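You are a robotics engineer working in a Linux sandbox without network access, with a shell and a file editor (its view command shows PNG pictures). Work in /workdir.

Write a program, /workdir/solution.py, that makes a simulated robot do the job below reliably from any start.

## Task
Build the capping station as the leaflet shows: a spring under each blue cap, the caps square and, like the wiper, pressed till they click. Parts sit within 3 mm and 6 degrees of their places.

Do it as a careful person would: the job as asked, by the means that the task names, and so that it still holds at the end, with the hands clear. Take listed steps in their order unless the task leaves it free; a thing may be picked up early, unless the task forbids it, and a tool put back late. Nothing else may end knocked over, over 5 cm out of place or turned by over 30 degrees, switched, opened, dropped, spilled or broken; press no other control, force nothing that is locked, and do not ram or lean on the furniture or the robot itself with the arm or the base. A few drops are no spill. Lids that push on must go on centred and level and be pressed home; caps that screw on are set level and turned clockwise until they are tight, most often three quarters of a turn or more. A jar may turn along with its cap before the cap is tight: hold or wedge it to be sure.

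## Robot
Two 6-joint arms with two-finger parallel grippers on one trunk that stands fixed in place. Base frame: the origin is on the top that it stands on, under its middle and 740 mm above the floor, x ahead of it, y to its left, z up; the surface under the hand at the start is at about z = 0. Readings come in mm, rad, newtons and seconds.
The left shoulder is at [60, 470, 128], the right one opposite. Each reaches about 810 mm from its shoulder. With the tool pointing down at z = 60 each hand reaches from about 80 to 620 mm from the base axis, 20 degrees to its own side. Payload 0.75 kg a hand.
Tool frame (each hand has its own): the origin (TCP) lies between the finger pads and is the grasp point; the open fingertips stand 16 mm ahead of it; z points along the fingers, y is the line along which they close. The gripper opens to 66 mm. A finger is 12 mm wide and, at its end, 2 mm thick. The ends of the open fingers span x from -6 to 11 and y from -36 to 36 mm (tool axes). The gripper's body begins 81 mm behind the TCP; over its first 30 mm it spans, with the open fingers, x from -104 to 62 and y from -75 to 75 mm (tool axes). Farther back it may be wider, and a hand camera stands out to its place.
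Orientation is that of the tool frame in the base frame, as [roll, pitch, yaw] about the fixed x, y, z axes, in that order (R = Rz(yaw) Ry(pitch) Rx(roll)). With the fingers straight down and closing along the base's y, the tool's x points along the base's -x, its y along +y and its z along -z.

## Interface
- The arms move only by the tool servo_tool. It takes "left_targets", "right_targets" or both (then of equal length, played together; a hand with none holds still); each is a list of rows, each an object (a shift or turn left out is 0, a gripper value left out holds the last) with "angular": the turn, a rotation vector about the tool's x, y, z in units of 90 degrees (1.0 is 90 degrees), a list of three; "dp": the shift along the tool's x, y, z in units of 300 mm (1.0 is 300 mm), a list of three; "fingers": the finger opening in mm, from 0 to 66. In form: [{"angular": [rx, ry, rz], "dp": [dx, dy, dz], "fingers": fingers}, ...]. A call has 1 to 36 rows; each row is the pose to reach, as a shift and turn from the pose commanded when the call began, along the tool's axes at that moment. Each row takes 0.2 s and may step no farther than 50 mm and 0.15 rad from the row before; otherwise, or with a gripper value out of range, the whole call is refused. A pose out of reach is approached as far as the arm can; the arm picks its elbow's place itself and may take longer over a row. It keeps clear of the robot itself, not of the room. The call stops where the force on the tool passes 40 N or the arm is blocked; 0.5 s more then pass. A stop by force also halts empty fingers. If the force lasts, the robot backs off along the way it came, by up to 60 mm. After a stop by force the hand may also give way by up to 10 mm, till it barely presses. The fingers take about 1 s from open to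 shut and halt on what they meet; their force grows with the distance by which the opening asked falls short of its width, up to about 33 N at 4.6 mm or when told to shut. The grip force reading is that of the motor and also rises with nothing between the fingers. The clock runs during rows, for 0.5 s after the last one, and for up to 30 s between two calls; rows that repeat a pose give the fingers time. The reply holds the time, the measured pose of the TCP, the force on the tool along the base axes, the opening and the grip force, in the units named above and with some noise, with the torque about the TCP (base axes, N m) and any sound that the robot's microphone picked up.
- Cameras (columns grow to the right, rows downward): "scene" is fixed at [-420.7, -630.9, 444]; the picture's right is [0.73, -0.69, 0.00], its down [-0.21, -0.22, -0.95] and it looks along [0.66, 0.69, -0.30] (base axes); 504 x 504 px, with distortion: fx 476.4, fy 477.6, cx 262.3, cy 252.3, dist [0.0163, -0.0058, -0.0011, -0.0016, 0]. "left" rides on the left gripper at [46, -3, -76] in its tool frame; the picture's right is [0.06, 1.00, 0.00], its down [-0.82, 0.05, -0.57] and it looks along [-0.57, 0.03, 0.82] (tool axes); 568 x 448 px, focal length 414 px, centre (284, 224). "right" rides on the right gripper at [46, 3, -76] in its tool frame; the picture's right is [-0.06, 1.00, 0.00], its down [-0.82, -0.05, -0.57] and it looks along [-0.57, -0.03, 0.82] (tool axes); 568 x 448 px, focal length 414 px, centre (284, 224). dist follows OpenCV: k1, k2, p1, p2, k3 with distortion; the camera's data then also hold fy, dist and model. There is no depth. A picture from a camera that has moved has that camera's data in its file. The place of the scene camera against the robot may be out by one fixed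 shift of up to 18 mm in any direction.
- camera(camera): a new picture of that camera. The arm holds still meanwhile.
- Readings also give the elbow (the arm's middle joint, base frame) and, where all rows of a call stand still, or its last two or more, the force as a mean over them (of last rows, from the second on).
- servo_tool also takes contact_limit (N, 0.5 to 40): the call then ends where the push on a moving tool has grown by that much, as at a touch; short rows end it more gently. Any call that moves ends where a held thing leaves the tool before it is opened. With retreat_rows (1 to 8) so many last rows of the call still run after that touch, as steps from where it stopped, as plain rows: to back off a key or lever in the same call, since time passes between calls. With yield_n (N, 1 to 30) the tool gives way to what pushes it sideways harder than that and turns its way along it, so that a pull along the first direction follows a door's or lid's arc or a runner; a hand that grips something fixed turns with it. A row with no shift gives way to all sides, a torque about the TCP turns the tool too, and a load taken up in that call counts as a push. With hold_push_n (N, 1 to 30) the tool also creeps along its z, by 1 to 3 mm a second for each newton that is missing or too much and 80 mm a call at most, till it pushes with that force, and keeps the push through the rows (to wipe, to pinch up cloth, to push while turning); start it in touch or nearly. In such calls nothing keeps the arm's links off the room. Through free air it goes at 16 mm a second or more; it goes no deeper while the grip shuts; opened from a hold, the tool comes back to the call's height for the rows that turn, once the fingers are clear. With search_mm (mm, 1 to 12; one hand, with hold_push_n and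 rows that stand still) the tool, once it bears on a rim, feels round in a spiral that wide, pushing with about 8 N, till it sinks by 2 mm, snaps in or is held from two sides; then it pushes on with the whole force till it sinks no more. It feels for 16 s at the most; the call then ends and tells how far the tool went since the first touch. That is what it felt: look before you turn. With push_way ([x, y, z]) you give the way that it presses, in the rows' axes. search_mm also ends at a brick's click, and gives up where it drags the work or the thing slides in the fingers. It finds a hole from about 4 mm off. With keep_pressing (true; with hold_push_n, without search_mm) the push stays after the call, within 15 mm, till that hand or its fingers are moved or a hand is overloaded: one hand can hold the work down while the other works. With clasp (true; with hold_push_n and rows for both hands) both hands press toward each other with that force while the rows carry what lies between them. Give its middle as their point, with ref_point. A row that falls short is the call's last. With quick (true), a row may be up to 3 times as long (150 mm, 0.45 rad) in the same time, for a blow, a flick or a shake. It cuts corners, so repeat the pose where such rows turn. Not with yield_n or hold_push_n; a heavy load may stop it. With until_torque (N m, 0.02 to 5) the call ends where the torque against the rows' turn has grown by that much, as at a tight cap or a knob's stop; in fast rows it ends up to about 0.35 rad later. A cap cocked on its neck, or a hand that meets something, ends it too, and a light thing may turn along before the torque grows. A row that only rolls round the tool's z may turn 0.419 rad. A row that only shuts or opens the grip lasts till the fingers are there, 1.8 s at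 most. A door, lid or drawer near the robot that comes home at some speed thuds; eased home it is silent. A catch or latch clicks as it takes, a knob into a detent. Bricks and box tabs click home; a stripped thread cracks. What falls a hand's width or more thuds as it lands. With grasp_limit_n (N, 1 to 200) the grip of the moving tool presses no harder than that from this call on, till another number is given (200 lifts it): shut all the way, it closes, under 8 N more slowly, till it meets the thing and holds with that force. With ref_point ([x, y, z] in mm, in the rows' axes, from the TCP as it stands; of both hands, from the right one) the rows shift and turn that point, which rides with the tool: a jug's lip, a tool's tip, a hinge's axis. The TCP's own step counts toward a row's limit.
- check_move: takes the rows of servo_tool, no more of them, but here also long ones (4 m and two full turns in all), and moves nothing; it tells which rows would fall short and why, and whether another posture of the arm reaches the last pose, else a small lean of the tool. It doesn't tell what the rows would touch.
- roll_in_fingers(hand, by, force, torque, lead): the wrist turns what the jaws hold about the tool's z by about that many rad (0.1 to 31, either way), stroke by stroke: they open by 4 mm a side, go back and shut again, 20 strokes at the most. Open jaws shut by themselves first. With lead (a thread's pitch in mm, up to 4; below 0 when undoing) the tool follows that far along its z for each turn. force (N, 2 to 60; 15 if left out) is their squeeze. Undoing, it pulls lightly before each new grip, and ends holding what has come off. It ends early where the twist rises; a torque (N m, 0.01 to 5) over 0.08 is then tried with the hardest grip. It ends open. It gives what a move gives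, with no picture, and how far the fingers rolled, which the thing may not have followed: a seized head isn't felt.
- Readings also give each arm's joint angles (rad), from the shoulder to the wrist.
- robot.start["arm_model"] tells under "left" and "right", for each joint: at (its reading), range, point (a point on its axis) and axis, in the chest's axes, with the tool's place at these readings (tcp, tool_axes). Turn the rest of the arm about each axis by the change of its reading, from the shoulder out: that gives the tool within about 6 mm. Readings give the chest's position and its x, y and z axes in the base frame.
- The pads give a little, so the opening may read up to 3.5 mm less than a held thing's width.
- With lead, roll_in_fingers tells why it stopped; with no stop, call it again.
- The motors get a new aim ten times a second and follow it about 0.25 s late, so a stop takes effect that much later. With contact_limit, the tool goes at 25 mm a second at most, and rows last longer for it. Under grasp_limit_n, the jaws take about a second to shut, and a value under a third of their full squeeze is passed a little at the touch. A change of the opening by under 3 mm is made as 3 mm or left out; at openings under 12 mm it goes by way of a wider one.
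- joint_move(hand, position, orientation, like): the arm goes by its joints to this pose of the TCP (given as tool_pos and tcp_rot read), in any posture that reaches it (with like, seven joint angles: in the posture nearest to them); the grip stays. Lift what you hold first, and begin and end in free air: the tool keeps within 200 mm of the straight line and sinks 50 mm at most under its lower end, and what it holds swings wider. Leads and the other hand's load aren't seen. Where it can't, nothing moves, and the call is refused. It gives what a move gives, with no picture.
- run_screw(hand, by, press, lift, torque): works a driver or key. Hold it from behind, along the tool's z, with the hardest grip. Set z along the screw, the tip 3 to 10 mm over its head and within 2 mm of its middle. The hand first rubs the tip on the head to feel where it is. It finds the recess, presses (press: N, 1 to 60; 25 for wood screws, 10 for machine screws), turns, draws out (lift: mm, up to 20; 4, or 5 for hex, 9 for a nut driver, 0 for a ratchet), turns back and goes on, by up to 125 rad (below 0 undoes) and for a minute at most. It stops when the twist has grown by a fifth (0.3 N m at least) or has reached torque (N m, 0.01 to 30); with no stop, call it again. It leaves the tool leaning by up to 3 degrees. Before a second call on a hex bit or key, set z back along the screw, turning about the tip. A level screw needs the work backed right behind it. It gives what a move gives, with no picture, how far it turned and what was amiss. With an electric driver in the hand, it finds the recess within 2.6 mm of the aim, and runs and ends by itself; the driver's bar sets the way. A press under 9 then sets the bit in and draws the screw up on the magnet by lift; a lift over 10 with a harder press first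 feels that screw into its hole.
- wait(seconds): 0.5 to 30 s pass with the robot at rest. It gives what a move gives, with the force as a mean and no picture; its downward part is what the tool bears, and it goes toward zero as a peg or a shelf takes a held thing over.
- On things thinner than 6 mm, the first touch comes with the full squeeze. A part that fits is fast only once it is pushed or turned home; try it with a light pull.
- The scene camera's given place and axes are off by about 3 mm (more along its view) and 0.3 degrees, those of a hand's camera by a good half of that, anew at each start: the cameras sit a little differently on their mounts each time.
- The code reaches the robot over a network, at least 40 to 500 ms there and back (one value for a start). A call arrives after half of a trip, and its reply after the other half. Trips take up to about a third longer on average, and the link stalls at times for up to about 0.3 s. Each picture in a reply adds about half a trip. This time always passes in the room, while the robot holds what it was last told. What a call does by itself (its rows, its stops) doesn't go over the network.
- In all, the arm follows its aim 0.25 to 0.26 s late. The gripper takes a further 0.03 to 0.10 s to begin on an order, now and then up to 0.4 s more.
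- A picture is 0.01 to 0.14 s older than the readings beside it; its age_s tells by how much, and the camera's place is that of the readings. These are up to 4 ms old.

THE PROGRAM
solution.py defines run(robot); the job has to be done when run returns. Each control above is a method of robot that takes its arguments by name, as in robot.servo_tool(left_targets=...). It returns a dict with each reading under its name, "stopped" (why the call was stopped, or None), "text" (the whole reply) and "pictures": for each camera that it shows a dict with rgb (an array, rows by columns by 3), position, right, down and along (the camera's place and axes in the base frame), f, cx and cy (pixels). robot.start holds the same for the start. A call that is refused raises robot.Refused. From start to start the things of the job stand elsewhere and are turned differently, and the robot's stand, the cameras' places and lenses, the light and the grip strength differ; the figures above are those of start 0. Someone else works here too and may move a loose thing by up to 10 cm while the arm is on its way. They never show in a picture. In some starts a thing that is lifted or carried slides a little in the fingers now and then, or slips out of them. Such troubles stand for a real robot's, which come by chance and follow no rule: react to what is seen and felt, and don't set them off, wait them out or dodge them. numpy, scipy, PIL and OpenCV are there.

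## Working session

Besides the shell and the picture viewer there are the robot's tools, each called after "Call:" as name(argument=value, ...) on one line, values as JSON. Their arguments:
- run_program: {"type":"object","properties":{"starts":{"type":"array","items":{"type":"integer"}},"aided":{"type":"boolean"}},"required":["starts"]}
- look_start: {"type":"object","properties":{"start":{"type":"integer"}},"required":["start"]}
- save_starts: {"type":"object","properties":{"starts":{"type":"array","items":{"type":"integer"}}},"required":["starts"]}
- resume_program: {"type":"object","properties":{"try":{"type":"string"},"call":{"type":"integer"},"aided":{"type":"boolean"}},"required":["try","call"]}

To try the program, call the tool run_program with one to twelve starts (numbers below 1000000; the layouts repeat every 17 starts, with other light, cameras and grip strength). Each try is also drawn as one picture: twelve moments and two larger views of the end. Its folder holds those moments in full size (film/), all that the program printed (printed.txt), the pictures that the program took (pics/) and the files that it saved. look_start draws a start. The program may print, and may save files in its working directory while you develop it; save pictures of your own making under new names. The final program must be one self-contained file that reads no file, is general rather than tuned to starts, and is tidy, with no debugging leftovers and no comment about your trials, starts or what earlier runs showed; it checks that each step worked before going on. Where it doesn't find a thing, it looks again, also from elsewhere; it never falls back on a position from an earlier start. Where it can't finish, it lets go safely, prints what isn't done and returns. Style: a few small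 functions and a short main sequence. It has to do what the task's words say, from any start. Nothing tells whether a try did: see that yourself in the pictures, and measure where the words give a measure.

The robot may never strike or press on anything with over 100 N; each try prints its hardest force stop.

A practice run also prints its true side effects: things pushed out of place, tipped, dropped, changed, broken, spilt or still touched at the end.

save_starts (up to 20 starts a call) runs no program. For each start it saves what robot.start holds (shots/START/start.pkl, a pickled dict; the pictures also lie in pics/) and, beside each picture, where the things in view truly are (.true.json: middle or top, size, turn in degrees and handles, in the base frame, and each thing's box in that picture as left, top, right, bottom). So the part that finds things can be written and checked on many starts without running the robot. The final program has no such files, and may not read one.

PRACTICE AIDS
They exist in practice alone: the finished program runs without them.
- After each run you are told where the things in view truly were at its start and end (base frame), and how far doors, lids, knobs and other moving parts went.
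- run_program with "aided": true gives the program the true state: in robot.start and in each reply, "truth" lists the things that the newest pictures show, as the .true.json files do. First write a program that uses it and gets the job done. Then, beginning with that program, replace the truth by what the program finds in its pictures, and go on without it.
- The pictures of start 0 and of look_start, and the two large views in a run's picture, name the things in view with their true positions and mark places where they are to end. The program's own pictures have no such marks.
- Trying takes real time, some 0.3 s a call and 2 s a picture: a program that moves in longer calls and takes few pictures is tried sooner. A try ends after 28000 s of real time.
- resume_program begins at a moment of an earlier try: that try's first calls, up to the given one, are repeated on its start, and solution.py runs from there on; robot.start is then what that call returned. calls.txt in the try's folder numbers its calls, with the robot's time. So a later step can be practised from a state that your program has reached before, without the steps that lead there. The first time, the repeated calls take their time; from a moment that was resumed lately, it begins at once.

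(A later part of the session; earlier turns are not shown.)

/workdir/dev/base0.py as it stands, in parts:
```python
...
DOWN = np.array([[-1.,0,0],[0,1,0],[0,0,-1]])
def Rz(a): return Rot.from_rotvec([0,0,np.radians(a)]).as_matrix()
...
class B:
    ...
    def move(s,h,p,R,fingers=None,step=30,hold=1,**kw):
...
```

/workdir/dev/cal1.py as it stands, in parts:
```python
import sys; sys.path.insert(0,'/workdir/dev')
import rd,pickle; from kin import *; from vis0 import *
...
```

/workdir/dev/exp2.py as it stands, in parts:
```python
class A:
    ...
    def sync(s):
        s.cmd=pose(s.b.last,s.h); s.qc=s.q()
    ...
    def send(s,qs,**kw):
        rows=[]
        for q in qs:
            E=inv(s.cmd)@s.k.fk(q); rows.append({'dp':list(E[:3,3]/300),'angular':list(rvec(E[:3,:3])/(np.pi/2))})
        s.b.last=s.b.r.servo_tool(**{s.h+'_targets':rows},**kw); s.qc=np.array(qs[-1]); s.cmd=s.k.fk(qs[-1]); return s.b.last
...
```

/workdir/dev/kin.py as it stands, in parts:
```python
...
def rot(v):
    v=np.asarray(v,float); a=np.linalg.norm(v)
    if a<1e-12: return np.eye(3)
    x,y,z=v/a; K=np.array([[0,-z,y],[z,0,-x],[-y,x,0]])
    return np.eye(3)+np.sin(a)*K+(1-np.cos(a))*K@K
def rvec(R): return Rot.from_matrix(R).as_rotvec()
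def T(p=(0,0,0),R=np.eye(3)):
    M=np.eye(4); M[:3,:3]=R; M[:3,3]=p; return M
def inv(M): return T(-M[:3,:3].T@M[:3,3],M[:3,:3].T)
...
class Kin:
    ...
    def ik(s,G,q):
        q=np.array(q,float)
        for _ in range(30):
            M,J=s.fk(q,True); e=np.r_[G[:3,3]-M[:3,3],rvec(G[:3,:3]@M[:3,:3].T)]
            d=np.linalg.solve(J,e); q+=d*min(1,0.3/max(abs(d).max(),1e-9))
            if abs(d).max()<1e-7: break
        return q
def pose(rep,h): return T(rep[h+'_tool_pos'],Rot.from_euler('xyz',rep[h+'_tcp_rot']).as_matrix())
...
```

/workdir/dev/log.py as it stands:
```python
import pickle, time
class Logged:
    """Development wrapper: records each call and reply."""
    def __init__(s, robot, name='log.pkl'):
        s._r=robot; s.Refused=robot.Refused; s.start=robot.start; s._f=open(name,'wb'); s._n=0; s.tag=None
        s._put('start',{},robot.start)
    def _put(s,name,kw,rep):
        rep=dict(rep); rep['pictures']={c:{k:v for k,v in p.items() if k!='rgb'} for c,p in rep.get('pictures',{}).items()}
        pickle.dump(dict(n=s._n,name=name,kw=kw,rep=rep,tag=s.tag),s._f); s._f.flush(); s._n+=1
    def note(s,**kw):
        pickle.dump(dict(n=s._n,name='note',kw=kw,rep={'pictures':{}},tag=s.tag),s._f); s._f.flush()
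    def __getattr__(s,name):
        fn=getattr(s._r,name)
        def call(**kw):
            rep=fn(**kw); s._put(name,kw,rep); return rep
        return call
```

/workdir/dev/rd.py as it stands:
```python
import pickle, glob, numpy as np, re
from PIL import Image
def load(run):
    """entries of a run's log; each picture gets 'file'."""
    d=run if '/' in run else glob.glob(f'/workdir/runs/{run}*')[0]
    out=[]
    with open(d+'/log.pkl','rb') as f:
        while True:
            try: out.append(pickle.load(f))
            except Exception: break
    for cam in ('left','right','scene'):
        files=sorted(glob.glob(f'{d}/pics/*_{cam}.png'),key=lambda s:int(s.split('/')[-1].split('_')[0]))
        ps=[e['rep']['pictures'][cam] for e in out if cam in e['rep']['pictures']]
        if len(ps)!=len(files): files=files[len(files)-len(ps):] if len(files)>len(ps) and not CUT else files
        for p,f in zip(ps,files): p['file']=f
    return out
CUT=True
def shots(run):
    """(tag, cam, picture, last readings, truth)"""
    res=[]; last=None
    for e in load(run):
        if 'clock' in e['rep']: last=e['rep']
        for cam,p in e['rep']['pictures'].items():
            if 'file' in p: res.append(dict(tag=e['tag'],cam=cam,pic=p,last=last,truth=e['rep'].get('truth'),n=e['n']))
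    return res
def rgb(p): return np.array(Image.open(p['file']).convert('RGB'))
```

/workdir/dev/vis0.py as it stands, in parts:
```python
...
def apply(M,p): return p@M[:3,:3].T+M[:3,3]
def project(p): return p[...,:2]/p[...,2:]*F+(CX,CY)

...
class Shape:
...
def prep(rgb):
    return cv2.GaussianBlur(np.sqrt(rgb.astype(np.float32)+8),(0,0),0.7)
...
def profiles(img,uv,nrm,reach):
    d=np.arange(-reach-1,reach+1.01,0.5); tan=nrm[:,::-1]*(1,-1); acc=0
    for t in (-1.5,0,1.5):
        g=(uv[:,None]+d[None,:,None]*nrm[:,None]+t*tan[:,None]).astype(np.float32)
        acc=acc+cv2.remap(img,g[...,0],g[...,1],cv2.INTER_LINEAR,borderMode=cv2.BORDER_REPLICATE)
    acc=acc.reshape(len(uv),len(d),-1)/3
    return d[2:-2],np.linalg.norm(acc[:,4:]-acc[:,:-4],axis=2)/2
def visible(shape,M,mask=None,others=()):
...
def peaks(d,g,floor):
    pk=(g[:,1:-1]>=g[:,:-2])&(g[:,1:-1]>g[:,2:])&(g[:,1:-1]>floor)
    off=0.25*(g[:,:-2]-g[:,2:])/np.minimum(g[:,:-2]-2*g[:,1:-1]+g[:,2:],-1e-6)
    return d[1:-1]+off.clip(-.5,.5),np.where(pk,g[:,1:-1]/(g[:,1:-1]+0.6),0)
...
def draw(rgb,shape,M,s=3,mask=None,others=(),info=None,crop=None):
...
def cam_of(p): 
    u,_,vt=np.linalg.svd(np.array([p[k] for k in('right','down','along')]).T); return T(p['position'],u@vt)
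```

```bash
cd /workdir; grep -v "^left_\|^chest\|elbow\|allow" runs/005_start0/printed.txt | cut -c1-330 | head -125
```

```text
move left [300 350 200] err [-0.3 -0.9 -0.9] [-0.8  0.2 -0.2] None 3.2 [2.8, -2.6, 0.4]
move right [270 -60 150] err [-0.6 -2.7 -1.7] [-0.7 -0.1  0.2] None 6.1 [-2.5, -4.6, -0.9]
move right [270 -60 110] err [1.7 4.1 4.3] [ 0.5 -0.5  0. ] None 7.4 [0.6, 0.1, 1.3]
8.2 [ 1.  2. -2.  1.  1.  1.] [-0.6  1.   0.8 -0.5 -0.9 -0.5] [-0.5, -0.3, 1.3] [-0.05, -0.04, 0.08]
9.1 [ 2.  4. -4.  2.  2.  2.] [ 0.   3.2 -1.3 -1.9  1.7  4.7] [-1.1, -0.5, 2.0] [-0.03, -0.02, 0.07]
10.0 [ 3.  6. -6.  3.  3.  3.] [ 0.   3.9  0.7 -0.1 -0.1  6.3] [-0.6, -0.7, 1.4] [-0.04, -0.02, 0.01]
10.9 [ 4.  8. -8.  4.  4.  4.] [0.5 8.9 0.6 4.  2.8 6.9] [-2.1, -3.0, 0.1] [0.04, -0.08, 0.01]
11.8 [  5.  10. -10.   5.   5.   5.] [-0.   9.4  0.1  5.8  3.7  5.8] [-0.6, -3.0, -0.2] [0.03, -0.04, -0.02]
12.7 [  6.  12. -12.   6.   6.   6.] [ 0.2 11.2 -1.1  5.3  3.9  6.1] [-1.3, -3.7, -0.1] [0.03, -0.02, 0.02]
13.5 [  7.  14. -14.   7.   7.   7.] [ 0.6 11.6  0.   5.3  2.4  6.6] [-0.7, -3.9, -0.2] [-0.01, -0.04, 0.09]
14.4 [  8.  16. -16.   8.   8.   8.] [ 1.1 11.8  0.4  5.3  1.8  7.1] [-0.6, -2.8, -0.1] [-0.01, -0.02, 0.05]
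15.2 [  9.  18. -18.   9.   9.   9.] [ 1.5 13.6  0.2  8.1  1.5  8.8] [-1.3, -3.2, -0.9] [-0.01, -0.02, 0.04]
16.1 [ 10.  20. -20.  10.  10.  10.] [ 4.1 14.6  0.3  7.2  2.2 11.6] [-0.2, -3.1, 0.2] [-0.01, -0.02, 0.03]
17.1 [ 11.  22. -22.  11.  11.  11.] [ 5.  21.2 -3.9 10.   3.5 11.8] [-1.4, -4.0, -1.4] [0.02, -0.06, 0.05]
17.9 [ 12.  24. -24.  12.  12.  12.] [ 5.5 23.3 -6.  11.4  5.1 14. ] [-1.8, -4.2, -0.7] [0.0, -0.04, 0.04]
18.8 [ 13.  26. -26.  13.  13.  13.] [ 8.  23.1 -7.7 11.   5.8 14.6] [-1.7, -5.4, -0.9] [0.0, -0.04, 0.07]
19.7 [ 14.  28. -28.  14.  14.  14.] [10.2 25.7 -8.1 10.5  4.4 16.9] [-1.7, -4.4, -1.4] [0.0, -0.05, 0.04]
20.6 [ 15.  30. -30.  15.  15.  15.] [ 10.3  30.  -14.3  13.3   9.8  18.3] [-2.0, -4.2, -0.8] [0.04, -0.04, 0.05]
21.4 [ 16.  32. -32.  16.  16.  16.] [ 11.9  31.8 -15.5  13.3   9.3  18. ] [-1.5, -4.8, -0.3] [0.03, -0.02, 0.03]
22.3 [ 17.  34. -34.  17.  17.  17.] [ 12.1  32.3 -16.7  13.3   9.9  18.1] [-1.3, -4.5, -1.4] [-0.01, -0.05, 0.05]
23.1 [ 18.  36. -36.  18.  18.  18.] [ 12.8  37.6 -23.1  14.8  15.   20.5] [-1.4, -4.3, -0.7] [0.04, -0.07, 0.08]
24.0 [ 17.  34. -34.  17.  17.  17.] [ 13.   37.4 -23.   15.3  14.3  20.6] [-0.8, -2.5, 1.1] [-0.01, -0.05, 0.04]
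24.9 [ 16.  32. -32.  16.  16.  16.] [ 13.   37.4 -23.   15.3  14.3  20.6] [-1.1, -1.6, -0.1] [0.04, -0.03, 0.01]
25.7 [ 15.  30. -30.  15.  15.  15.] [ 13.1  37.7 -23.5  15.3  14.5  20.7] [-0.8, -1.1, 0.0] [0.0, -0.05, -0.01]
26.6 [ 14.  28. -28.  14.  14.  14.] [ 13.1  37.6 -23.7  15.2  12.6  20.7] [0.1, 1.5, 0.7] [-0.03, -0.03, 0.03]
27.4 [ 13.  26. -26.  13.  13.  13.] [ 13.1  38.5 -24.6  15.2  12.5  20.7] [0.8, 2.4, 0.8] [-0.07, -0.01, 0.01]
28.3 [ 12.  24. -24.  12.  12.  12.] [ 13.   38.2 -24.1  15.2  12.3  20.6] [1.4, 2.3, -0.2] [0.03, -0.05, 0.0]
29.1 [ 11.  22. -22.  11.  11.  11.] [ 12.9  38.  -23.4  15.2  11.8  20.5] [0.4, 1.7, 0.1] [-0.02, -0.02, 0.0]
30.1 [ 10.  20. -20.  10.  10.  10.] [ 12.7  37.5 -22.2  15.2  11.2  18.4] [0.5, 4.0, 0.0] [-0.03, -0.01, -0.04]
31.0 [  9.  18. -18.   9.   9.   9.] [ 11.3  38.5 -16.7  14.7   3.3  16. ] [2.8, 4.2, -0.4] [-0.06, 0.03, -0.06]
31.8 [  8.  16. -16.   8.   8.   8.] [  9.4  37.1 -10.9  14.2  -0.1  14.2] [1.3, 4.0, 0.5] [-0.01, 0.03, -0.03]
32.7 [  7.  14. -14.   7.   7.   7.] [ 8.5 35.3 -9.1 14.2 -0.2 13.2] [2.5, 5.3, -0.5] [-0.01, 0.02, -0.06]
33.5 [  6.  12. -12.   6.   6.   6.] [ 8.2 36.2 -9.5  7.8  0.8 13.5] [1.3, 3.9, -0.2] [0.09, -0.01, 0.01]
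34.4 [  5.  10. -10.   5.   5.   5.] [ 7.8 34.6 -8.3  8.2  4.7 13. ] [0.9, 3.0, -1.0] [0.06, -0.01, -0.04]
35.4 [ 4.  8. -8.  4.  4.  4.] [ 7.6 34.4 -9.4  8.2  6.  12.8] [1.7, 3.7, -0.8] [0.04, 0.04, -0.01]
36.3 [ 3.  6. -6.  3.  3.  3.] [ 6.1 32.7 -6.3  8.2  2.3 11.3] [1.7, 5.9, 0.4] [-0.02, 0.05, -0.02]
37.2 [ 2.  4. -4.  2.  2.  2.] [ 4.7 32.4 -7.1  8.2  3.5  9.9] [1.9, 5.5, -1.0] [-0.02, 0.03, -0.02]
38.0 [ 1.  2. -2.  1.  1.  1.] [ 2.4 25.7  0.1  7.7 -5.1  7.8] [1.1, 3.8, 1.0] [-0.03, 0.06, -0.1]
38.9 [ 0.  0.  0. -0.  0.  0.] [ 2.1 23.   3.4  7.7 -5.7  7.5] [2.0, 4.1, 0.7] [-0.02, 0.05, -0.07]
39.7 [-1. -2.  2. -1. -1. -1.] [ 0.7 22.5  3.9  7.7 -5.6  6.1] [1.7, 3.9, 0.3] [0.01, 0.02, -0.07]
40.6 [-2. -4.  4. -2. -2. -2.] [-0.5 21.7  5.5  7.6 -6.5  4.9] [1.5, 4.0, -0.3] [-0.03, 0.05, -0.07]
41.5 [-3. -6.  6. -3. -3. -3.] [-2.  19.6  7.6  7.6 -6.4  3.3] [3.0, 4.8, -0.5] [-0.01, 0.07, -0.06]
42.4 [-4. -8.  8. -4. -4. -4.] [ -1.6  15.6  13.   -2.1 -13.6   5.3] [1.9, 5.5, -0.5] [-0.01, 0.05, 0.02]
43.3 [ -5. -10.  10.  -5.  -5.  -5.] [ -1.9  13.6  15.   -2.1 -13.7   5. ] [3.5, 5.2, 0.6] [0.0, -0.02, -0.02]
44.3 [ -6. -12.  12.  -6.  -6.  -6.] [ -3.3   9.2  21.1  -2.1 -15.3   3.6] [2.7, 4.0, 0.2] [-0.09, -0.01, -0.06]
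45.2 [ -5. -10.  10.  -5.  -5.  -5.] [ -3.5   9.   21.1  -2.1 -15.1   3.3] [2.3, 3.9, -0.6] [-0.02, 0.03, -0.01]
46.1 [-4. -8.  8. -4. -4. -4.] [ -3.5   8.9  20.9  -2.1 -14.8   3.3] [1.5, 3.8, -0.2] [0.0, -0.03, -0.02]
47.0 [-3. -6.  6. -3. -3. -3.] [ -3.6   8.5  21.2  -2.1 -14.7   3.2] [0.9, 2.4, 0.3] [-0.07, 0.03, 0.03]
47.8 [-2. -4.  4. -2. -2. -2.] [ -3.5   8.2  21.2  -2.1 -14.5   3.4] [1.8, 2.7, -0.9] [0.02, -0.01, 0.03]
48.7 [-1. -2.  2. -1. -1. -1.] [-3.2  8.8 16.2 -0.7 -3.8  2.3] [-1.1, -2.9, -1.3] [0.01, -0.04, 0.01]
49.6 [ 0.  0.  0. -0.  0.  0.] [-3.6  8.  17.1  0.2 -5.7  1.6] [-1.0, -2.4, -0.6] [0.04, -0.03, -0.02]
50.5 [ 1.  2. -2.  1.  1.  1.] [-3.6  7.5 15.9 -0.7 -6.6  2.8] [-0.7, -2.8, -1.3] [-0.02, -0.01, 0.02]
51.4 [ 2.  4. -4.  2.  2.  2.] [-3.5  7.7 15.2 -0.7 -6.2  2.9] [-0.9, -1.9, -0.6] [-0.05, 0.0, 0.04]
52.3 [ 3.  6. -6.  3.  3.  3.] [-3.2  8.1 14.3 -0.7 -5.6  4.3] [-0.2, -2.0, -0.9] [-0.06, -0.01, 0.05]
53.1 [ 4.  8. -8.  4.  4.  4.] [-1.4  7.4 15.3  0.3 -7.8  5.8] [-1.1, -3.2, -1.6] [-0.03, -0.04, 0.03]
54.0 [  5.  10. -10.   5.   5.   5.] [-0.8  8.6  7.9 -0.2 -2.9  6.5] [-2.3, -4.4, -1.0] [0.0, -0.02, 0.04]
54.9 [  6.  12. -12.   6.   6.   6.] [-1.  12.6  1.8  3.   4.1  6.5] [-0.8, -3.9, -0.8] [-0.02, -0.04, 0.05]
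55.8 [  7.  14. -14.   7.   7.   7.] [ 1.5 15.3  1.1  2.1  4.   9.2] [-0.5, -3.8, 0.4] [-0.01, -0.03, 0.07]
56.7 [  8.  16. -16.   8.   8.   8.] [ 3.5 15.  -0.7  3.1  4.1 11. ] [-0.9, -5.4, -0.9] [0.05, -0.05, 0.06]
57.5 [  9.  18. -18.   9.   9.   9.] [ 3.4 17.5 -2.2 12.8  4.5 11.6] [-2.4, -4.2, -0.3] [0.03, -0.01, -0.02]
58.4 [ 10.  20. -20.  10.  10.  10.] [ 3.3 17.9 -3.1 13.7  5.5 11.3] [-0.7, -3.3, 0.6] [-0.02, -0.01, 0.01]
59.3 [ 11.  22. -22.  11.  11.  11.] [ 4.6 20.9 -5.6 12.8  6.7 12.8] [-2.3, -3.6, 0.3] [-0.09, 0.0, 0.03]
60.1 [ 12.  24. -24.  12.  12.  12.] [ 4.7 21.2 -6.1 12.8  6.9 12.9] [-1.0, -2.9, 0.2] [-0.03, -0.04, 0.04]
61.1 [ 13.  26. -26.  13.  13.  13.] [ 6.6 22.8 -5.4 12.8  4.7 12.8] [-0.9, -4.2, 0.4] [-0.05, 0.03, 0.07]
62.0 [ 14.  28. -28.  14.  14.  14.] [ 7.8 23.4 -4.6 12.8  3.3 14. ] [-1.9, -4.7, 0.0] [-0.01, -0.02, 0.04]
wait [ 7.8 23.2 -5.1 13.7  2.1 13.8] [-0.4, -3.7, 0.6] [-0.01, 0.0, 0.03]
wait [ 8.1 25.  -7.3 13.7  2.6 14.1] [-1.8, -3.6, -0.7] [-0.04, -0.02, 0.06]
wait [ 8.7 26.  -9.3 13.7  3.5 14.7] [-1.5, -3.1, 0.3] [0.0, -0.01, 0.02]
move right [180 -90 110] err [ 1.3  2.6 -4.2] [-0.6  0.4 -0.1] None 71.6 [1.7, 3.5, 0.0]
move right [180 -90  50] err [0.8 2.3 8.7] [ 1.  -0.6 -0.1] None 72.9 [-0.5, 0.2, 1.1]
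move right [180 -90  35] err [-0.7  0.4  1. ] [ 0.2 -0.1  0. ] None 74.0 [-0.3, 0.2, 1.1]
0 [179.5, -89.6, 32.2] [3.138, 0.002, -3.14] [0.4, 0.3, 1.7] [-0.06, -0.01, -0.05] None
1 [179.1, -90.0, 28.8] [3.138, 0.002, -3.14] [-0.5, 0.9, 1.5] [-0.06, -0.01, 0.02] None
2 [178.9, -90.4, 26.1] [3.138, 0.002, -3.14] [-0.2, 0.7, 1.8] [-0.04, 0.01, 0.0] None
3 [178.8, -89.8, 22.8] [3.138, 0.002, -3.14] [-0.5, -0.2, 1.5] [-0.06, 0.01, -0.02] None
4 [178.7, -90.0, 21.2] [3.138, 0.002, -3.14] [0.0, -0.4, 7.7] [-0.13, 0.06, 0.03] None
5 [178.7, -90.0, 21.2] [3.138, 0.002, -3.14] [-0.3, -2.4, 15.2] [-0.19, 0.16, 0.0] None
6 [178.6, -90.0, 21.1] [3.137, 0.002, -3.138] [-0.7, -6.4, 18.2] [-0.27, 0.16, 0.03] None
7 [178.7, -90.1, 21.1] [3.135, 0.002, -3.138] [-2.2, -7.0, 22.2] [-0.3, 0.22, 0.03] None
8 [178.6, -90.1, 21.0] [3.133, 0.003, -3.138] [-2.9, -8.7, 28.1] [-0.4, 0.29, 0.07] None
9 [178.6, -90.1, 20.9] [3.131, 0.003, -3.138] [-3.7, -12.0, 33.9] [-0.49, 0.35, 0.08] None
10 [179.3, -90.8, 21.4] [3.133, 0.003, -3.138] [0.3, -0.9, 0.0] [-0.08, -0.02, 0.02] stopped in row 3 (right hand): the force on the tool passed its limit at 44 N (the readings are from after the stop); the commanded pose is now the measured one
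11 [179.4, -89.4, 21.3] [3.126, 0.005, -3.138] [-0.3, -0.9, 3.3] [-0.07, 0.01, -0.01] None
12 [179.3, -89.2, 21.2] [3.124, 0.005, -3.138] [-1.4, -2.5, 8.7] [-0.15, 0.06, 0.05] None
13 [179.3, -89.0, 21.1] [3.124, 0.005, -3.138] [-2.6, -5.9, 15.0] [-0.25, 0.14, 0.05] None
14 [179.2, -89.0, 21.1] [3.124, 0.005, -3.138] [-2.5, -7.5, 19.4] [-0.36, 0.24, 0.06] None
15 [179.2, -89.0, 21.0] [3.122, 0.005, -3.138] [-3.2, -10.0, 25.9] [-0.39, 0.29, 0.08] None
16 [179.1, -89.0, 21.0] [3.122, 0.005, -3.138] [-4.0, -13.0, 31.1] [-0.48, 0.36, 0.07] None
17 [179.4, -89.4, 21.3] [3.123, 0.007, -3.138] [0.8, -1.7, 5.0] [0.02, 0.05, 0.01] stopped in row 3 (right hand): the force on the tool passed its limit at 42 N (the readings are from after the stop); the commanded pose is now the measured one
18 [179.4, -89.3, 21.3] [3.122, 0.006, -3.138] [-1.0, -1.8, 5.9] [-0.11, 0.07, 0.01] None
19 [179.4, -89.1, 21.2] [3.121, 0.006, -3.138] [-1.4, -3.6, 12.5] [-0.19, 0.14, 0.08] None
20 [179.3, -89.1, 21.1] [3.121, 0.006, -3.138] [-1.8, -6.5, 17.7] [-0.3, 0.19, 0.04] None
21 [179.3, -89.1, 21.1] [3.119, 0.007, -3.138] [-2.2, -8.9, 21.4] [-0.38, 0.25, 0.09] None
[179.0, -94.1, 80.3] [-0.6, -0.4, -1.5]
move right [180 -90  35] err [ 1.6  6.6 13.7] [ 1.8 -0.5  0.1] None 104.1 [0.5, 0.6, 1.3]
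clock: 106.3
right_tool_pos: [181.7, -82.1, 21.5]
right_tcp_rot: [3.111, 0.009, -3.14]
right_wrist_force: [-0.2, -0.7, 0.2]
right_moment: [0.03, -0.05, 0.02]
right_opening: 0.0
right_finger_force: 0.2
right_joint angles: [1.265, 0.332, 0.0, 1.848, 0.002, 0.932, 1.262]
stops so far: 2, the hardest at 44 N
stopped in row 8 (right hand): the force on the tool changed by as much as was asked; the commanded pose now lies on the row's line, as far along as the tool got
clock: 110.9
right_tool_pos: [181.4, -81.5, 21.4]
right_tcp_rot: [3.105, 0.009, -3.14]
right_wrist_force: [-2.7, -5.9, 15.3]
right_mean force: [-2.23, -6.59, 15.55]
right_moment: [-0.26, 0.21, 0.05]
right_opening: 0.0
right_finger_force: 0.1
right_joint angles: [1.267, 0.332, 0.0, 1.848, 0.003, 0.925, 1.26]
stops so far: 2, the hardest at 44 N
[181.4, -81.5, 21.4] [-2.3, -5.8, 15.6]
move right [180 -90 100] err [ -0.6  -3.2 -17. ] [-1.5  0.5  0. ] None 113.6 [-0.6, 0.2, -1.5]
move right [180 -90 100] err [0.5 0.1 0.6] [0.2 0.  0. ] None 115.3 [1.1, 1.0, -1.4]
0.0 0.1
move right [180 -90 100] err [0.5 0.2 1.1] [0.2 0.  0. ] None 117.2 [0.9, 0.5, -1.6]
9.9 0.0
move right [180 -90 100] err [1.2 0.4 1.5] [ 0.2 -0.3 -0.2] None 119.1 [1.3, 0.8, 0.0]
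19.8 0.1
move right [180 -90 100] err [0.3 0.7 1.8] [ 0.3 -0.1 -0.2] None 121.0 [1.1, 1.8, 0.2]
30.1 0.0
```

```bash
cd /workdir; sed -n '1,/^def run/p' dev/exp2.py | head -n -1 > dev/armx.py; cat > dev/exp3.py <<'E'
def run(robot):
    np.set_printoptions(precision=1,suppress=True,linewidth=200)
    robot=Logged(robot); b=B(robot); h='right'
    b.move('left',[300,350,200],DOWN)
    R=Rz(90)@DOWN
    b.move(h,[270,-60,150],R,0); b.move(h,[270,-60,90],R,0)
    a=A(b,h); a.sync(); rng=np.random.default_rng(0)
    f=np.array([3.5,11,8,3,3,3])*1e-3
    def err(G):
        M=pose(b.last,h); return '%.1f/%.1f/%.1f'%(np.linalg.norm((G-M)[:2,3]),(M-G)[2,3],np.degrees(np.linalg.norm(rvec(G[:3,:3]@M[:3,:3].T))))
    for mode in ('int','play','dither','dither2','redo'):
        robot.tag=mode
        for trial in range(5):
            G=T(np.array([270,-50,90])+rng.uniform(-15,15,3),R@rot(rng.uniform(-.03,.03,3))); out=[]; s=np.zeros(6)
            for it in range(7):
                q=a.q(); qg=a.k.ik(G,q); d=qg-q
                if mode=='int': a.send([a.qc+d/2,a.qc+d] if it==0 else [a.qc+d])
                elif mode=='play':
                    if it==0: s=np.sign(d); a.send([a.qc+d/2,a.qc+d])
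                    else:
                        mv=abs(d)>np.array([.5,.7,.7,1.5,1.5,2])*1e-3
                        s2=np.where(mv,np.sign(d),s); c=a.qc+d*mv+(s2-s)*f*.8; s=s2; a.send([c])
                elif mode in('dither','dither2'):
                    c=a.qc+d*(1 if it==0 else .8); am=(2.5,-2.1,1.7,-1.4,1.1,-.8,.5,0) if mode=='dither' else (2,2,-1.6,-1.6,1.3,1.3,-1,-1,.7,.7,0)
                    a.send([(a.qc+c)/2]+[c+k*f*[1,1,-1,1,1,1] for k in am])
                elif mode=='redo':
                    c=a.qc+d; v=f*[1,-1,1,1,-1,1]
                    a.send([(a.qc+c)/2,c+3*v,c+3*v,c+2*v,c+v,c+.4*v,c])
                out.append(err(G))
            print(mode,' '.join(out))
E
cat dev/log.py dev/base0.py dev/kin.py dev/armx.py dev/exp3.py > solution.py
```

```text
(no output)
```

Call:
run_program(starts=[0])

```text
start 0: the program ran to its end; ended at 339 s after 178 calls; force stops 0; side effects: none; picture: runs/006_start0/film.png
truly, at the start (base frame, mm): lift gear middle [144.0, -7.0, 11.0], turned -115.0 degrees; waste ink pad middle [435.0, 43.0, 17.0], turned -146.0 degrees; spittoon funnel middle [127.0, 322.0, 15.0], turned 64.0 degrees; cap sled middle [84.0, 102.0, 17.0], turned -99.0 degrees; cap spring middle [264.0, 204.0, 8.0], turned 101.0 degrees; cap spring middle [255.0, -128.0, 8.0], turned -20.0 degrees; cap spring middle [423.0, -57.0, 8.0], turned 28.0 degrees; cap spring middle [365.0, -93.0, 8.0], turned 170.0 degrees; nozzle wiper middle [342.0, 280.0, 16.0], turned 140.0 degrees; nozzle cap middle [288.0, -259.0, 9.0], turned 89.0 degrees; nozzle cap middle [427.0, -114.0, 9.0], turned 60.0 degrees; nozzle cap middle [507.0, -270.0, 9.0], turned 34.0 degrees; nozzle cap middle [222.0, -195.0, 9.0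], turned -78.0 degrees; peg strip middle [375.0, -255.0, 8.0], turned -90.0 degrees; station leaflet middle [619.0, 59.0, 133.0], turned -87.0 degrees
truly, at the end (base frame, mm): lift gear middle [144.0, -7.0, 11.0], turned -115.0 degrees; waste ink pad middle [435.0, 43.0, 17.0], turned -146.0 degrees; spittoon funnel middle [127.0, 322.0, 15.0], turned 64.0 degrees; cap sled middle [84.0, 102.0, 17.0], turned -99.0 degrees; cap spring middle [264.0, 204.0, 8.0], turned 101.0 degrees; cap spring middle [255.0, -128.0, 8.0], turned -20.0 degrees; cap spring middle [423.0, -57.0, 8.0], turned 28.0 degrees; cap spring middle [365.0, -93.0, 8.0], turned 170.0 degrees; nozzle wiper middle [342.0, 280.0, 16.0], turned 140.0 degrees; nozzle cap middle [288.0, -259.0, 9.0], turned 89.0 degrees; nozzle cap middle [427.0, -114.0, 9.0], turned 60.0 degrees; nozzle cap middle [222.0, -195.0, 9.0], turned -78.0 degrees; peg strip middle [375.0, -255.0, 8.0], turned -90.0 degrees; station leaflet middle [619.0, 59.0, 133.0], turned -87.0 degrees
70 -60 150] err [ 1.5 -4.8 -2.1] [-0.8 -0.1 -0.5] None 6.7 [-2.6, -4.5, -0.9]
move right [270 -60  90] err [3.5 4.8 3.5] [ 0.6 -0.6  0.1] None 8.0 [0.9, 0.6, 1.0]
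int 5.4/-1.4/1.1 1.2/-1.0/0.2 0.2/-0.6/0.1 0.8/-0.5/0.1 0.8/-0.6/0.1 0.9/-0.6/0.1 0.5/-2.1/0.5
int 4.1/0.5/0.8 0.8/1.2/0.5 0.5/2.0/0.6 1.9/1.1/0.4 1.3/-0.7/0.3 1.2/-0.6/0.3 0.3/0.1/0.2
int 3.6/-7.7/0.6 0.2/-0.1/0.5 3.4/0.1/0.6 1.4/0.9/0.2 2.4/2.2/0.4 0.3/3.2/0.4 1.5/3.2/0.7
int 2.8/3.7/0.8 0.2/-2.1/0.1 1.4/-2.4/0.3 2.0/-0.7/0.6 0.7/-0.8/0.1 0.8/-0.7/0.1 0.8/-0.7/0.1
int 2.7/-10.2/1.6 0.7/1.3/0.3 1.1/1.8/0.5 0.7/1.7/0.4 1.1/1.8/0.5 0.6/2.1/0.4 1.2/2.1/0.2
play 4.5/6.5/1.1 0.9/-0.2/0.3 1.3/-1.1/0.4 2.1/-1.3/0.5 1.7/1.0/0.6 1.8/-1.7/0.3 1.3/-0.8/0.6
play 4.1/9.7/1.4 0.9/1.6/0.2 0.3/0.7/0.2 0.6/-1.2/0.5 1.9/-1.3/0.2 0.3/-1.4/0.2 0.4/2.1/0.0
play 5.7/2.9/0.8 0.5/-0.7/0.2 2.8/0.3/0.4 0.7/1.4/0.3 2.2/1.2/0.8 1.4/0.8/0.4 0.8/0.6/0.1
play 3.3/-5.2/0.5 1.6/-0.1/0.5 0.3/0.1/0.2 0.4/0.2/0.1 0.2/-0.9/0.3 1.4/-0.8/0.2 1.0/-0.1/0.3
play 6.7/3.6/0.6 0.2/-0.1/0.4 1.9/2.3/0.4 1.1/0.9/0.3 1.2/0.2/0.4 1.0/-0.8/0.3 1.4/-1.1/0.6
dither 3.7/-2.1/0.4 0.5/-2.1/0.4 1.0/-0.9/0.2 0.8/-0.3/0.0 0.6/0.2/0.3 0.9/-0.3/0.3 1.4/-0.5/0.3
dither 1.7/3.2/0.6 1.8/-2.2/0.6 1.7/-0.6/0.3 1.2/-0.3/0.2 0.7/0.4/0.1 0.1/0.0/0.1 0.9/0.9/0.1
dither 0.5/-1.2/0.2 0.4/-0.3/0.2 1.1/-0.1/0.2 1.7/0.3/0.3 0.8/-0.4/0.3 1.9/-0.2/0.4 0.5/1.6/0.1
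dither 1.1/-1.4/0.2 0.7/-0.7/0.3 0.7/0.5/0.1 0.5/0.6/0.1 0.1/-0.5/0.1 1.3/0.1/0.3 0.7/-0.1/0.0
dither 0.8/0.1/0.2 0.3/0.7/0.3 1.1/0.1/0.4 0.6/0.3/0.2 0.6/-0.4/0.3 0.8/0.2/0.3 1.9/-0.1/0.4
dither2 0.4/-0.0/0.2 1.4/1.2/0.2 0.5/-0.6/0.1 0.9/-0.2/0.2 1.1/0.6/0.2 1.6/0.8/0.2 1.5/-0.3/0.2
dither2 1.3/-0.2/0.3 1.6/-0.4/0.2 2.1/-0.6/0.6 1.0/0.1/0.4 1.0/1.8/0.5 0.3/0.5/0.4 0.6/-0.6/0.3
dither2 0.4/0.3/0.3 0.5/-1.3/0.2 1.2/-0.2/0.2 0.5/1.2/0.1 1.2/0.1/0.3 1.3/0.0/0.3 1.0/-1.1/0.5
dither2 0.9/1.6/0.4 0.9/-1.5/0.4 0.6/1.5/0.3 0.6/1.1/0.3 0.2/-1.0/0.4 0.9/0.2/0.2 1.2/-0.1/0.4
dither2 1.0/-0.1/0.1 1.1/-0.4/0.2 1.1/0.6/0.5 0.6/-1.1/0.3 0.9/0.7/0.3 1.0/-1.8/0.5 0.5/1.1/0.3
redo 3.7/3.5/0.6 0.7/0.7/0.2 0.2/-0.7/0.2 0.2/0.3/0.4 0.7/-0.5/0.2 0.3/0.4/0.3 0.2/0.0/0.3
redo 1.2/0.2/0.1 0.6/-0.0/0.3 0.9/-0.1/0.1 0.3/0.4/0.1 0.2/-0.1/0.1 0.5/-0.1/0.3 0.2/0.3/0.4
redo 0.4/-0.9/0.3 0.9/0.3/0.5 0.6/-0.2/0.1 0.1/0.7/0.3 0.2/-0.1/0.1 0.4/-0.4/0.3 0.1/-0.1/0.2
redo 0.5/0.0/0.2 1.0/-0.1/0.3 1.6/1.0/0.3 0.6/-1.0/0.2 0.8/0.1/0.2 1.0/0.1/0.5 0.4/-0.2/0.4
redo 0.9/0.5/0.1 0.6/-0.7/0.2 0.1/-0.4/0.1 0.6/0.5/0.1 1.0/-0.1/0.1 0.7/-0.5/0.2 0.7/0.9/0.3
```

```bash
cd /workdir
python3 - <<'E'
from PIL import Image
import glob
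fs=sorted(glob.glob('runs/005_start0/pics/*_right.png'))[1:]
W=Image.new('RGB',(568*3,448*2))
for i,k in enumerate((0,1,2,3,5,6)): W.paste(Image.open(fs[k]).point(lambda v:int(255*(v/255)**0.6)),(568*(i%3),448*(i//3)))
W.save('tmp/a.png')
E
```

```text
(no output)
```

View /workdir/tmp/a.png

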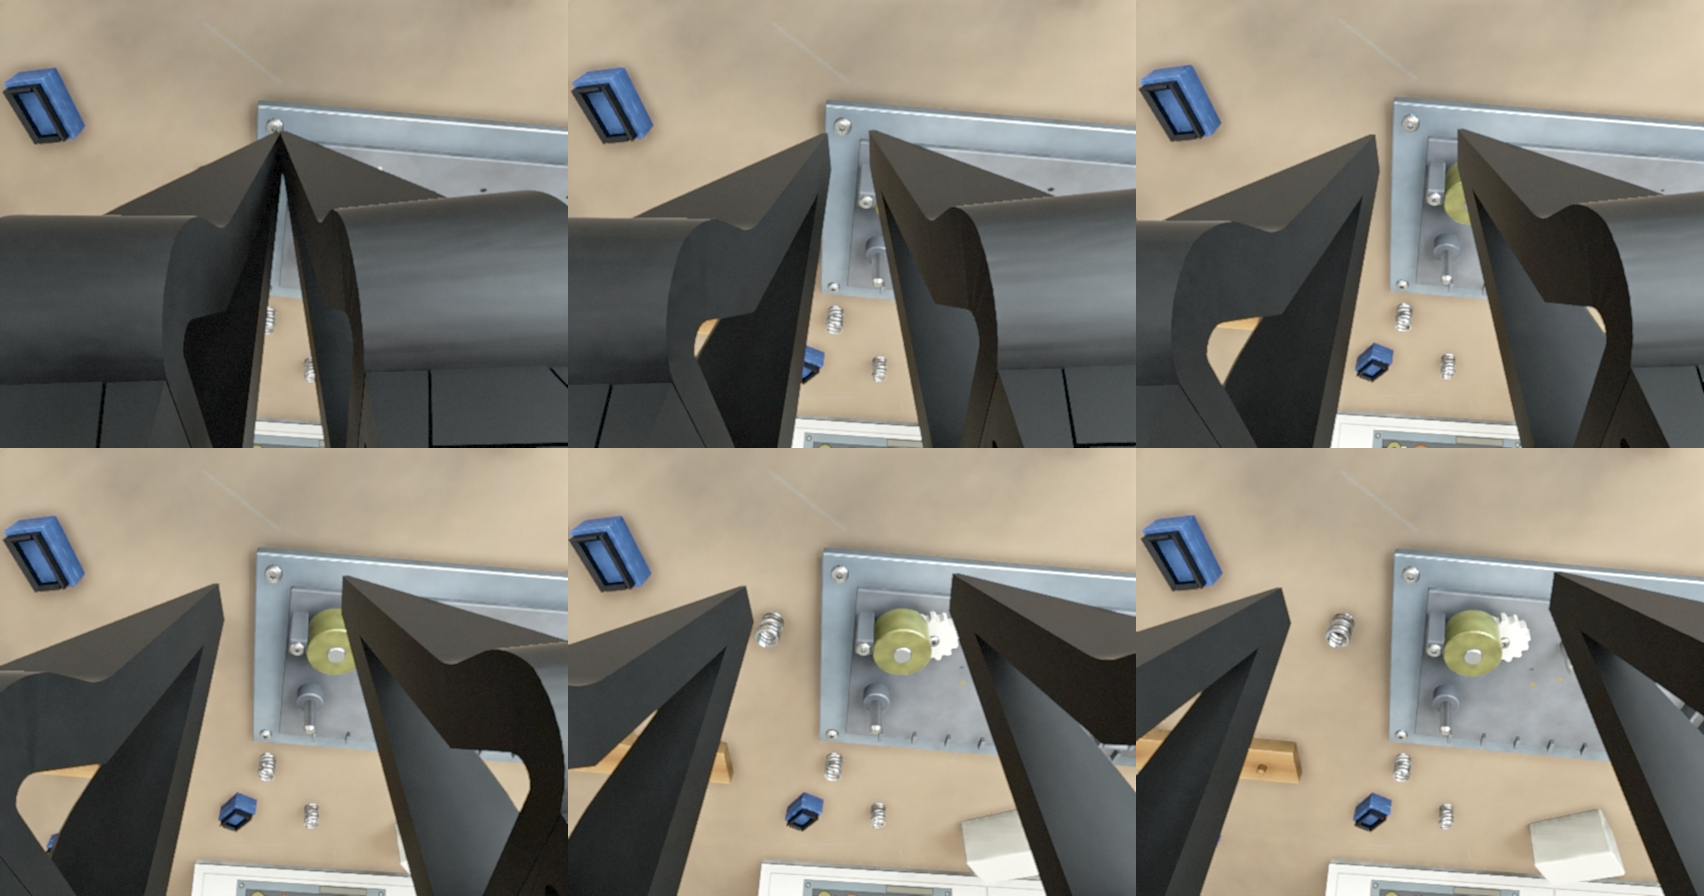

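```bash
cd /workdir; cat > dev/ba_finger.py <<'E'
import sys; sys.path.insert(0,'/workdir/dev')
import rd,pickle; from kin import *; from vis0 import *
from PIL import Image
from scipy.optimize import least_squares
np.set_printoptions(precision=2,suppress=True,linewidth=200)
# wire model: A,B tip corners; C on the top edge, D on the inner far edge
def wire(x,op):
    A,B,C,D=x.reshape(4,3); P=[];Dn=[]
    for sg in (1,-1):
        for a,b,n in((A,B,5),(A,C,14),(B,D,14)):
            for t in (np.arange(n)+.5)/n*.9+.05:
                p=(a+t*(b-a)+[0,op/2,0])*[1,sg,1]; P.append(p); Dn.append((b-a)*[1,sg,1]/np.linalg.norm(b-a))
    s=Shape([]); s.pts=np.array(P); s.dirs=np.array(Dn); s.ids=[(0,'')]*len(P); return s
V=[]
for s in range(17):
    d=pickle.load(open(f'shots/{s}/start.pkl','rb'))
    for h in('left','right'): V.append(dict(h=h,s=s,rgb=d['pictures'][h]['rgb'],op=d[h+'_opening'],X=inv(pose(d,h))@cam_of(d['pictures'][h])))
for s in rd.shots('005'):
    if s['tag'] and s['tag'] not in('f0',): V.append(dict(h='right',s=0,rgb=rd.rgb(s['pic']),op=s['last']['right_opening'],X=inv(pose(s['last'],'right'))@cam_of(s['pic'])))
X={h:np.mean([v['X'] for v in V if v['h']==h],0) for h in('left','right')}
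for h in X: print(h,X[h][:3,3],rvec(X[h][:3,:3]).round(4).tolist(),np.std([v['X'][:3,3] for v in V if v['h']==h],0)); X[h]=T(X[h][:3,3],rot(rvec(X[h][:3,:3])))
x=np.array([7,.3,18, -2,.3,17, 17,12,-22, -9,0,-30.])
keys=sorted({(v['h'],v['s']) for v in V}); mount=np.zeros((len(keys),6))
for v in V: v['img']=prep(v['rgb']); v['k']=keys.index((v['h'],v['s']))
def Mof(v,m): return inv(X[v['h']]@T(m[:3],rot(m[3:]/100)))
for it,reach in enumerate((24,16,10,6,4,3)):
    for v in V:
        idx,P,uv,nrm,_=visible(wire(x,v['op']),Mof(v,mount[v['k']])); d,g=profiles(v['img'],uv,nrm,reach); j=g.argmax(1); pos,val=peaks(d,g,.1); j=(g[:,1:-1]*(val>0)).argmax(1)
        v['obs']=(idx,uv+nrm*pos[np.arange(len(j)),j][:,None],nrm)
    def res(z):
        r=[(z[12:].reshape(-1,6)/[1.5,1.5,2,.25,.25,.25]).ravel()*.5,(z[[8,11]]-[-22,-30])]; W={}
        for v in V:
            if v['op'] not in W: W[v['op']]=wire(z[:12],v['op']).pts
            idx,hit,nrm=v['obs']; r.append(((project(apply(Mof(v,z[12+6*v['k']:18+6*v['k']]),W[v['op']][idx]))-hit)*nrm).sum(1))
        return np.concatenate(r)
    o=least_squares(res,np.r_[x,mount.ravel()],loss='cauchy',f_scale=max(.5,reach/8),max_nfev=6); x=o.x[:12]; mount=o.x[12:].reshape(-1,6); print(x,np.median(abs(o.fun)))
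print(mount.std(0),mount[[keys.index(('left',0)),keys.index(('right',0))]])
Image.fromarray(np.hstack([draw(v['rgb'],wire(x,v['op']),Mof(v,mount[v['k']]),1.5) for v in(V[2],V[35])])).save('tmp/a.png')
E
time python3 dev/ba_finger.py
```

```text
left [ 46.5   -2.79 -76.12] [-0.4897, -0.4615, 1.4596] [0.15 0.2  0.16]
right [ 46.45   3.12 -76.28] [-0.4688, -0.4981, 1.5745] [0.56 0.55 0.19]
[  8.3    0.56  18.25  -2.15   0.43  17.05  17.96  12.61 -21.61 -10.09   0.61 -29.88] 1.0142540265721331
[  8.22   0.59  18.02  -2.03   0.43  17.24  17.52  13.06 -21.58 -11.16   1.15 -29.7 ] 0.4468519611331585
[  8.41   0.49  17.23  -1.9    0.35  16.92  16.79  14.93 -21.24 -15.3    3.33 -28.95] 0.1816558904910798
[  8.42   0.51  17.21  -1.74   0.27  16.65  16.58  15.57 -21.1  -16.32   3.89 -28.67] 0.1442041171942936
[  8.42   0.52  17.22  -1.74   0.27  16.64  16.58  15.58 -21.09 -16.33   3.9  -28.66] 0.13685892246074552
[  8.41   0.55  17.28  -1.67   0.24  16.52  16.52  15.79 -21.04 -16.51   4.01 -28.6 ] 0.12357491268275385
[0.96 1.2  2.02 0.69 0.36 0.29] [[ 0.44 -0.55  0.93  0.02  0.19  0.09]
 [ 0.23  0.78 -2.72  0.45 -0.11  0.12]]
real	0m29.438s
user	0m33.183s
sys	0m0.349s
```

View /workdir/tmp/a.png

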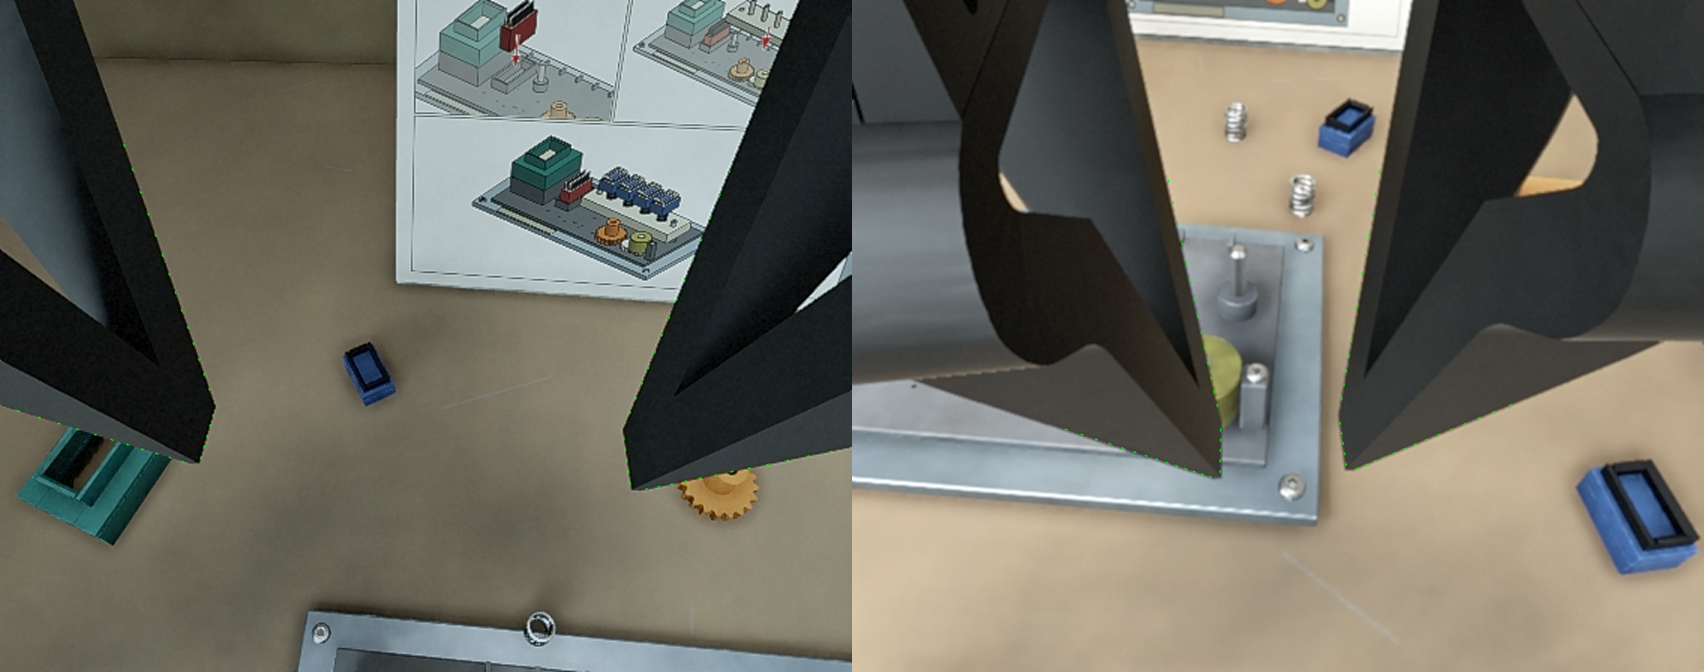

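```bash
cd /workdir
python3 - <<'E'
import pickle, numpy as np, cv2
from PIL import Image, ImageDraw
# top-down re-projection of scene pictures on z=0, 100 mm grid
tiles=[]
for s in range(17):
    d=pickle.load(open(f'shots/{s}/start.pkl','rb')); p=d['pictures']['scene']
    xs=np.arange(850,-150,-3.); ys=np.arange(760,-700,-3.); X,Y=np.meshgrid(xs,ys,indexing='ij')
    V=np.stack([X,Y,0*X],-1)-p['position']; R=np.array([p['right'],p['down'],p['along']]); c=V@R.T
    uv,_=cv2.projectPoints(c.reshape(-1,3),np.zeros(3),np.zeros(3),np.array([[p['f'],0,p['cx']],[0,p.get('fy',p['f']),p['cy']],[0,0,1]]),np.array(p.get('dist',np.zeros(5)),float))
    uv=uv.reshape(X.shape+(2,)).astype(np.float32); uv[(c[...,2]<50)|(np.abs(c[...,:2]/c[...,2:]).max(-1)>.8)]=-5
    im=cv2.remap((255*(p['rgb']/255)**.6).astype(np.uint8),uv[...,0],uv[...,1],cv2.INTER_LINEAR)
    im=Image.fromarray(im); dr=ImageDraw.Draw(im)
    for y in (600,650,0): dr.line([((760-y)/3,0),((760-y)/3,400)],fill=(0,255,0))
    for x in (700,280): dr.line([(0,(850-x)/3),(500,(850-x)/3)],fill=(0,255,0))
    dr.text((3,3),str(s),fill=(255,255,0)); tiles.append(im)
w,h=tiles[0].size; W=Image.new('RGB',(w*4,h*5))
for i,t in enumerate(tiles): W.paste(t,(w*(i%4),h*(i//4)))
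for i,s in enumerate((2,7,4)):
    d=pickle.load(open(f'shots/{s}/start.pkl','rb')); p=d['pictures']['scene']; im=Image.fromarray((255*(p['rgb']/255)**.5).astype(np.uint8)).resize((1008,1008),Image.LANCZOS); dr=ImageDraw.Draw(im)
    from scipy.spatial.transform import Rotation as Rot
    Rt=Rot.from_euler('xyz',d['right_tcp_rot' if s!=4 else 'left_tcp_rot']).as_matrix(); t=np.array(d['right_tool_pos' if s!=4 else 'left_tool_pos'])
    def pr(v):
        c=np.array([p['right'],p['down'],p['along']])@(Rt@v+t-p['position']); return tuple(2*(c[:2]/c[2]*p['f']+[p['cx'],p['cy']]))
    for x in (-150,-100,-50,0,50): dr.line([pr([x,0,0]),pr([x,0,-250])],fill=(0,255,0))
    for z in (0,-50,-100,-150,-200,-250): dr.line([pr([-150,0,z]),pr([50,0,z])],fill=(0,255,0))
    c=pr([-40,0,-110]); W.paste(im.crop((int(c[0]-w/2),int(c[1]-h/2),int(c[0]+w/2),int(c[1]+h/2))),(w*(i+1),h*4))
W.save('tmp/a.png')
E
```

```text
(no output)
```

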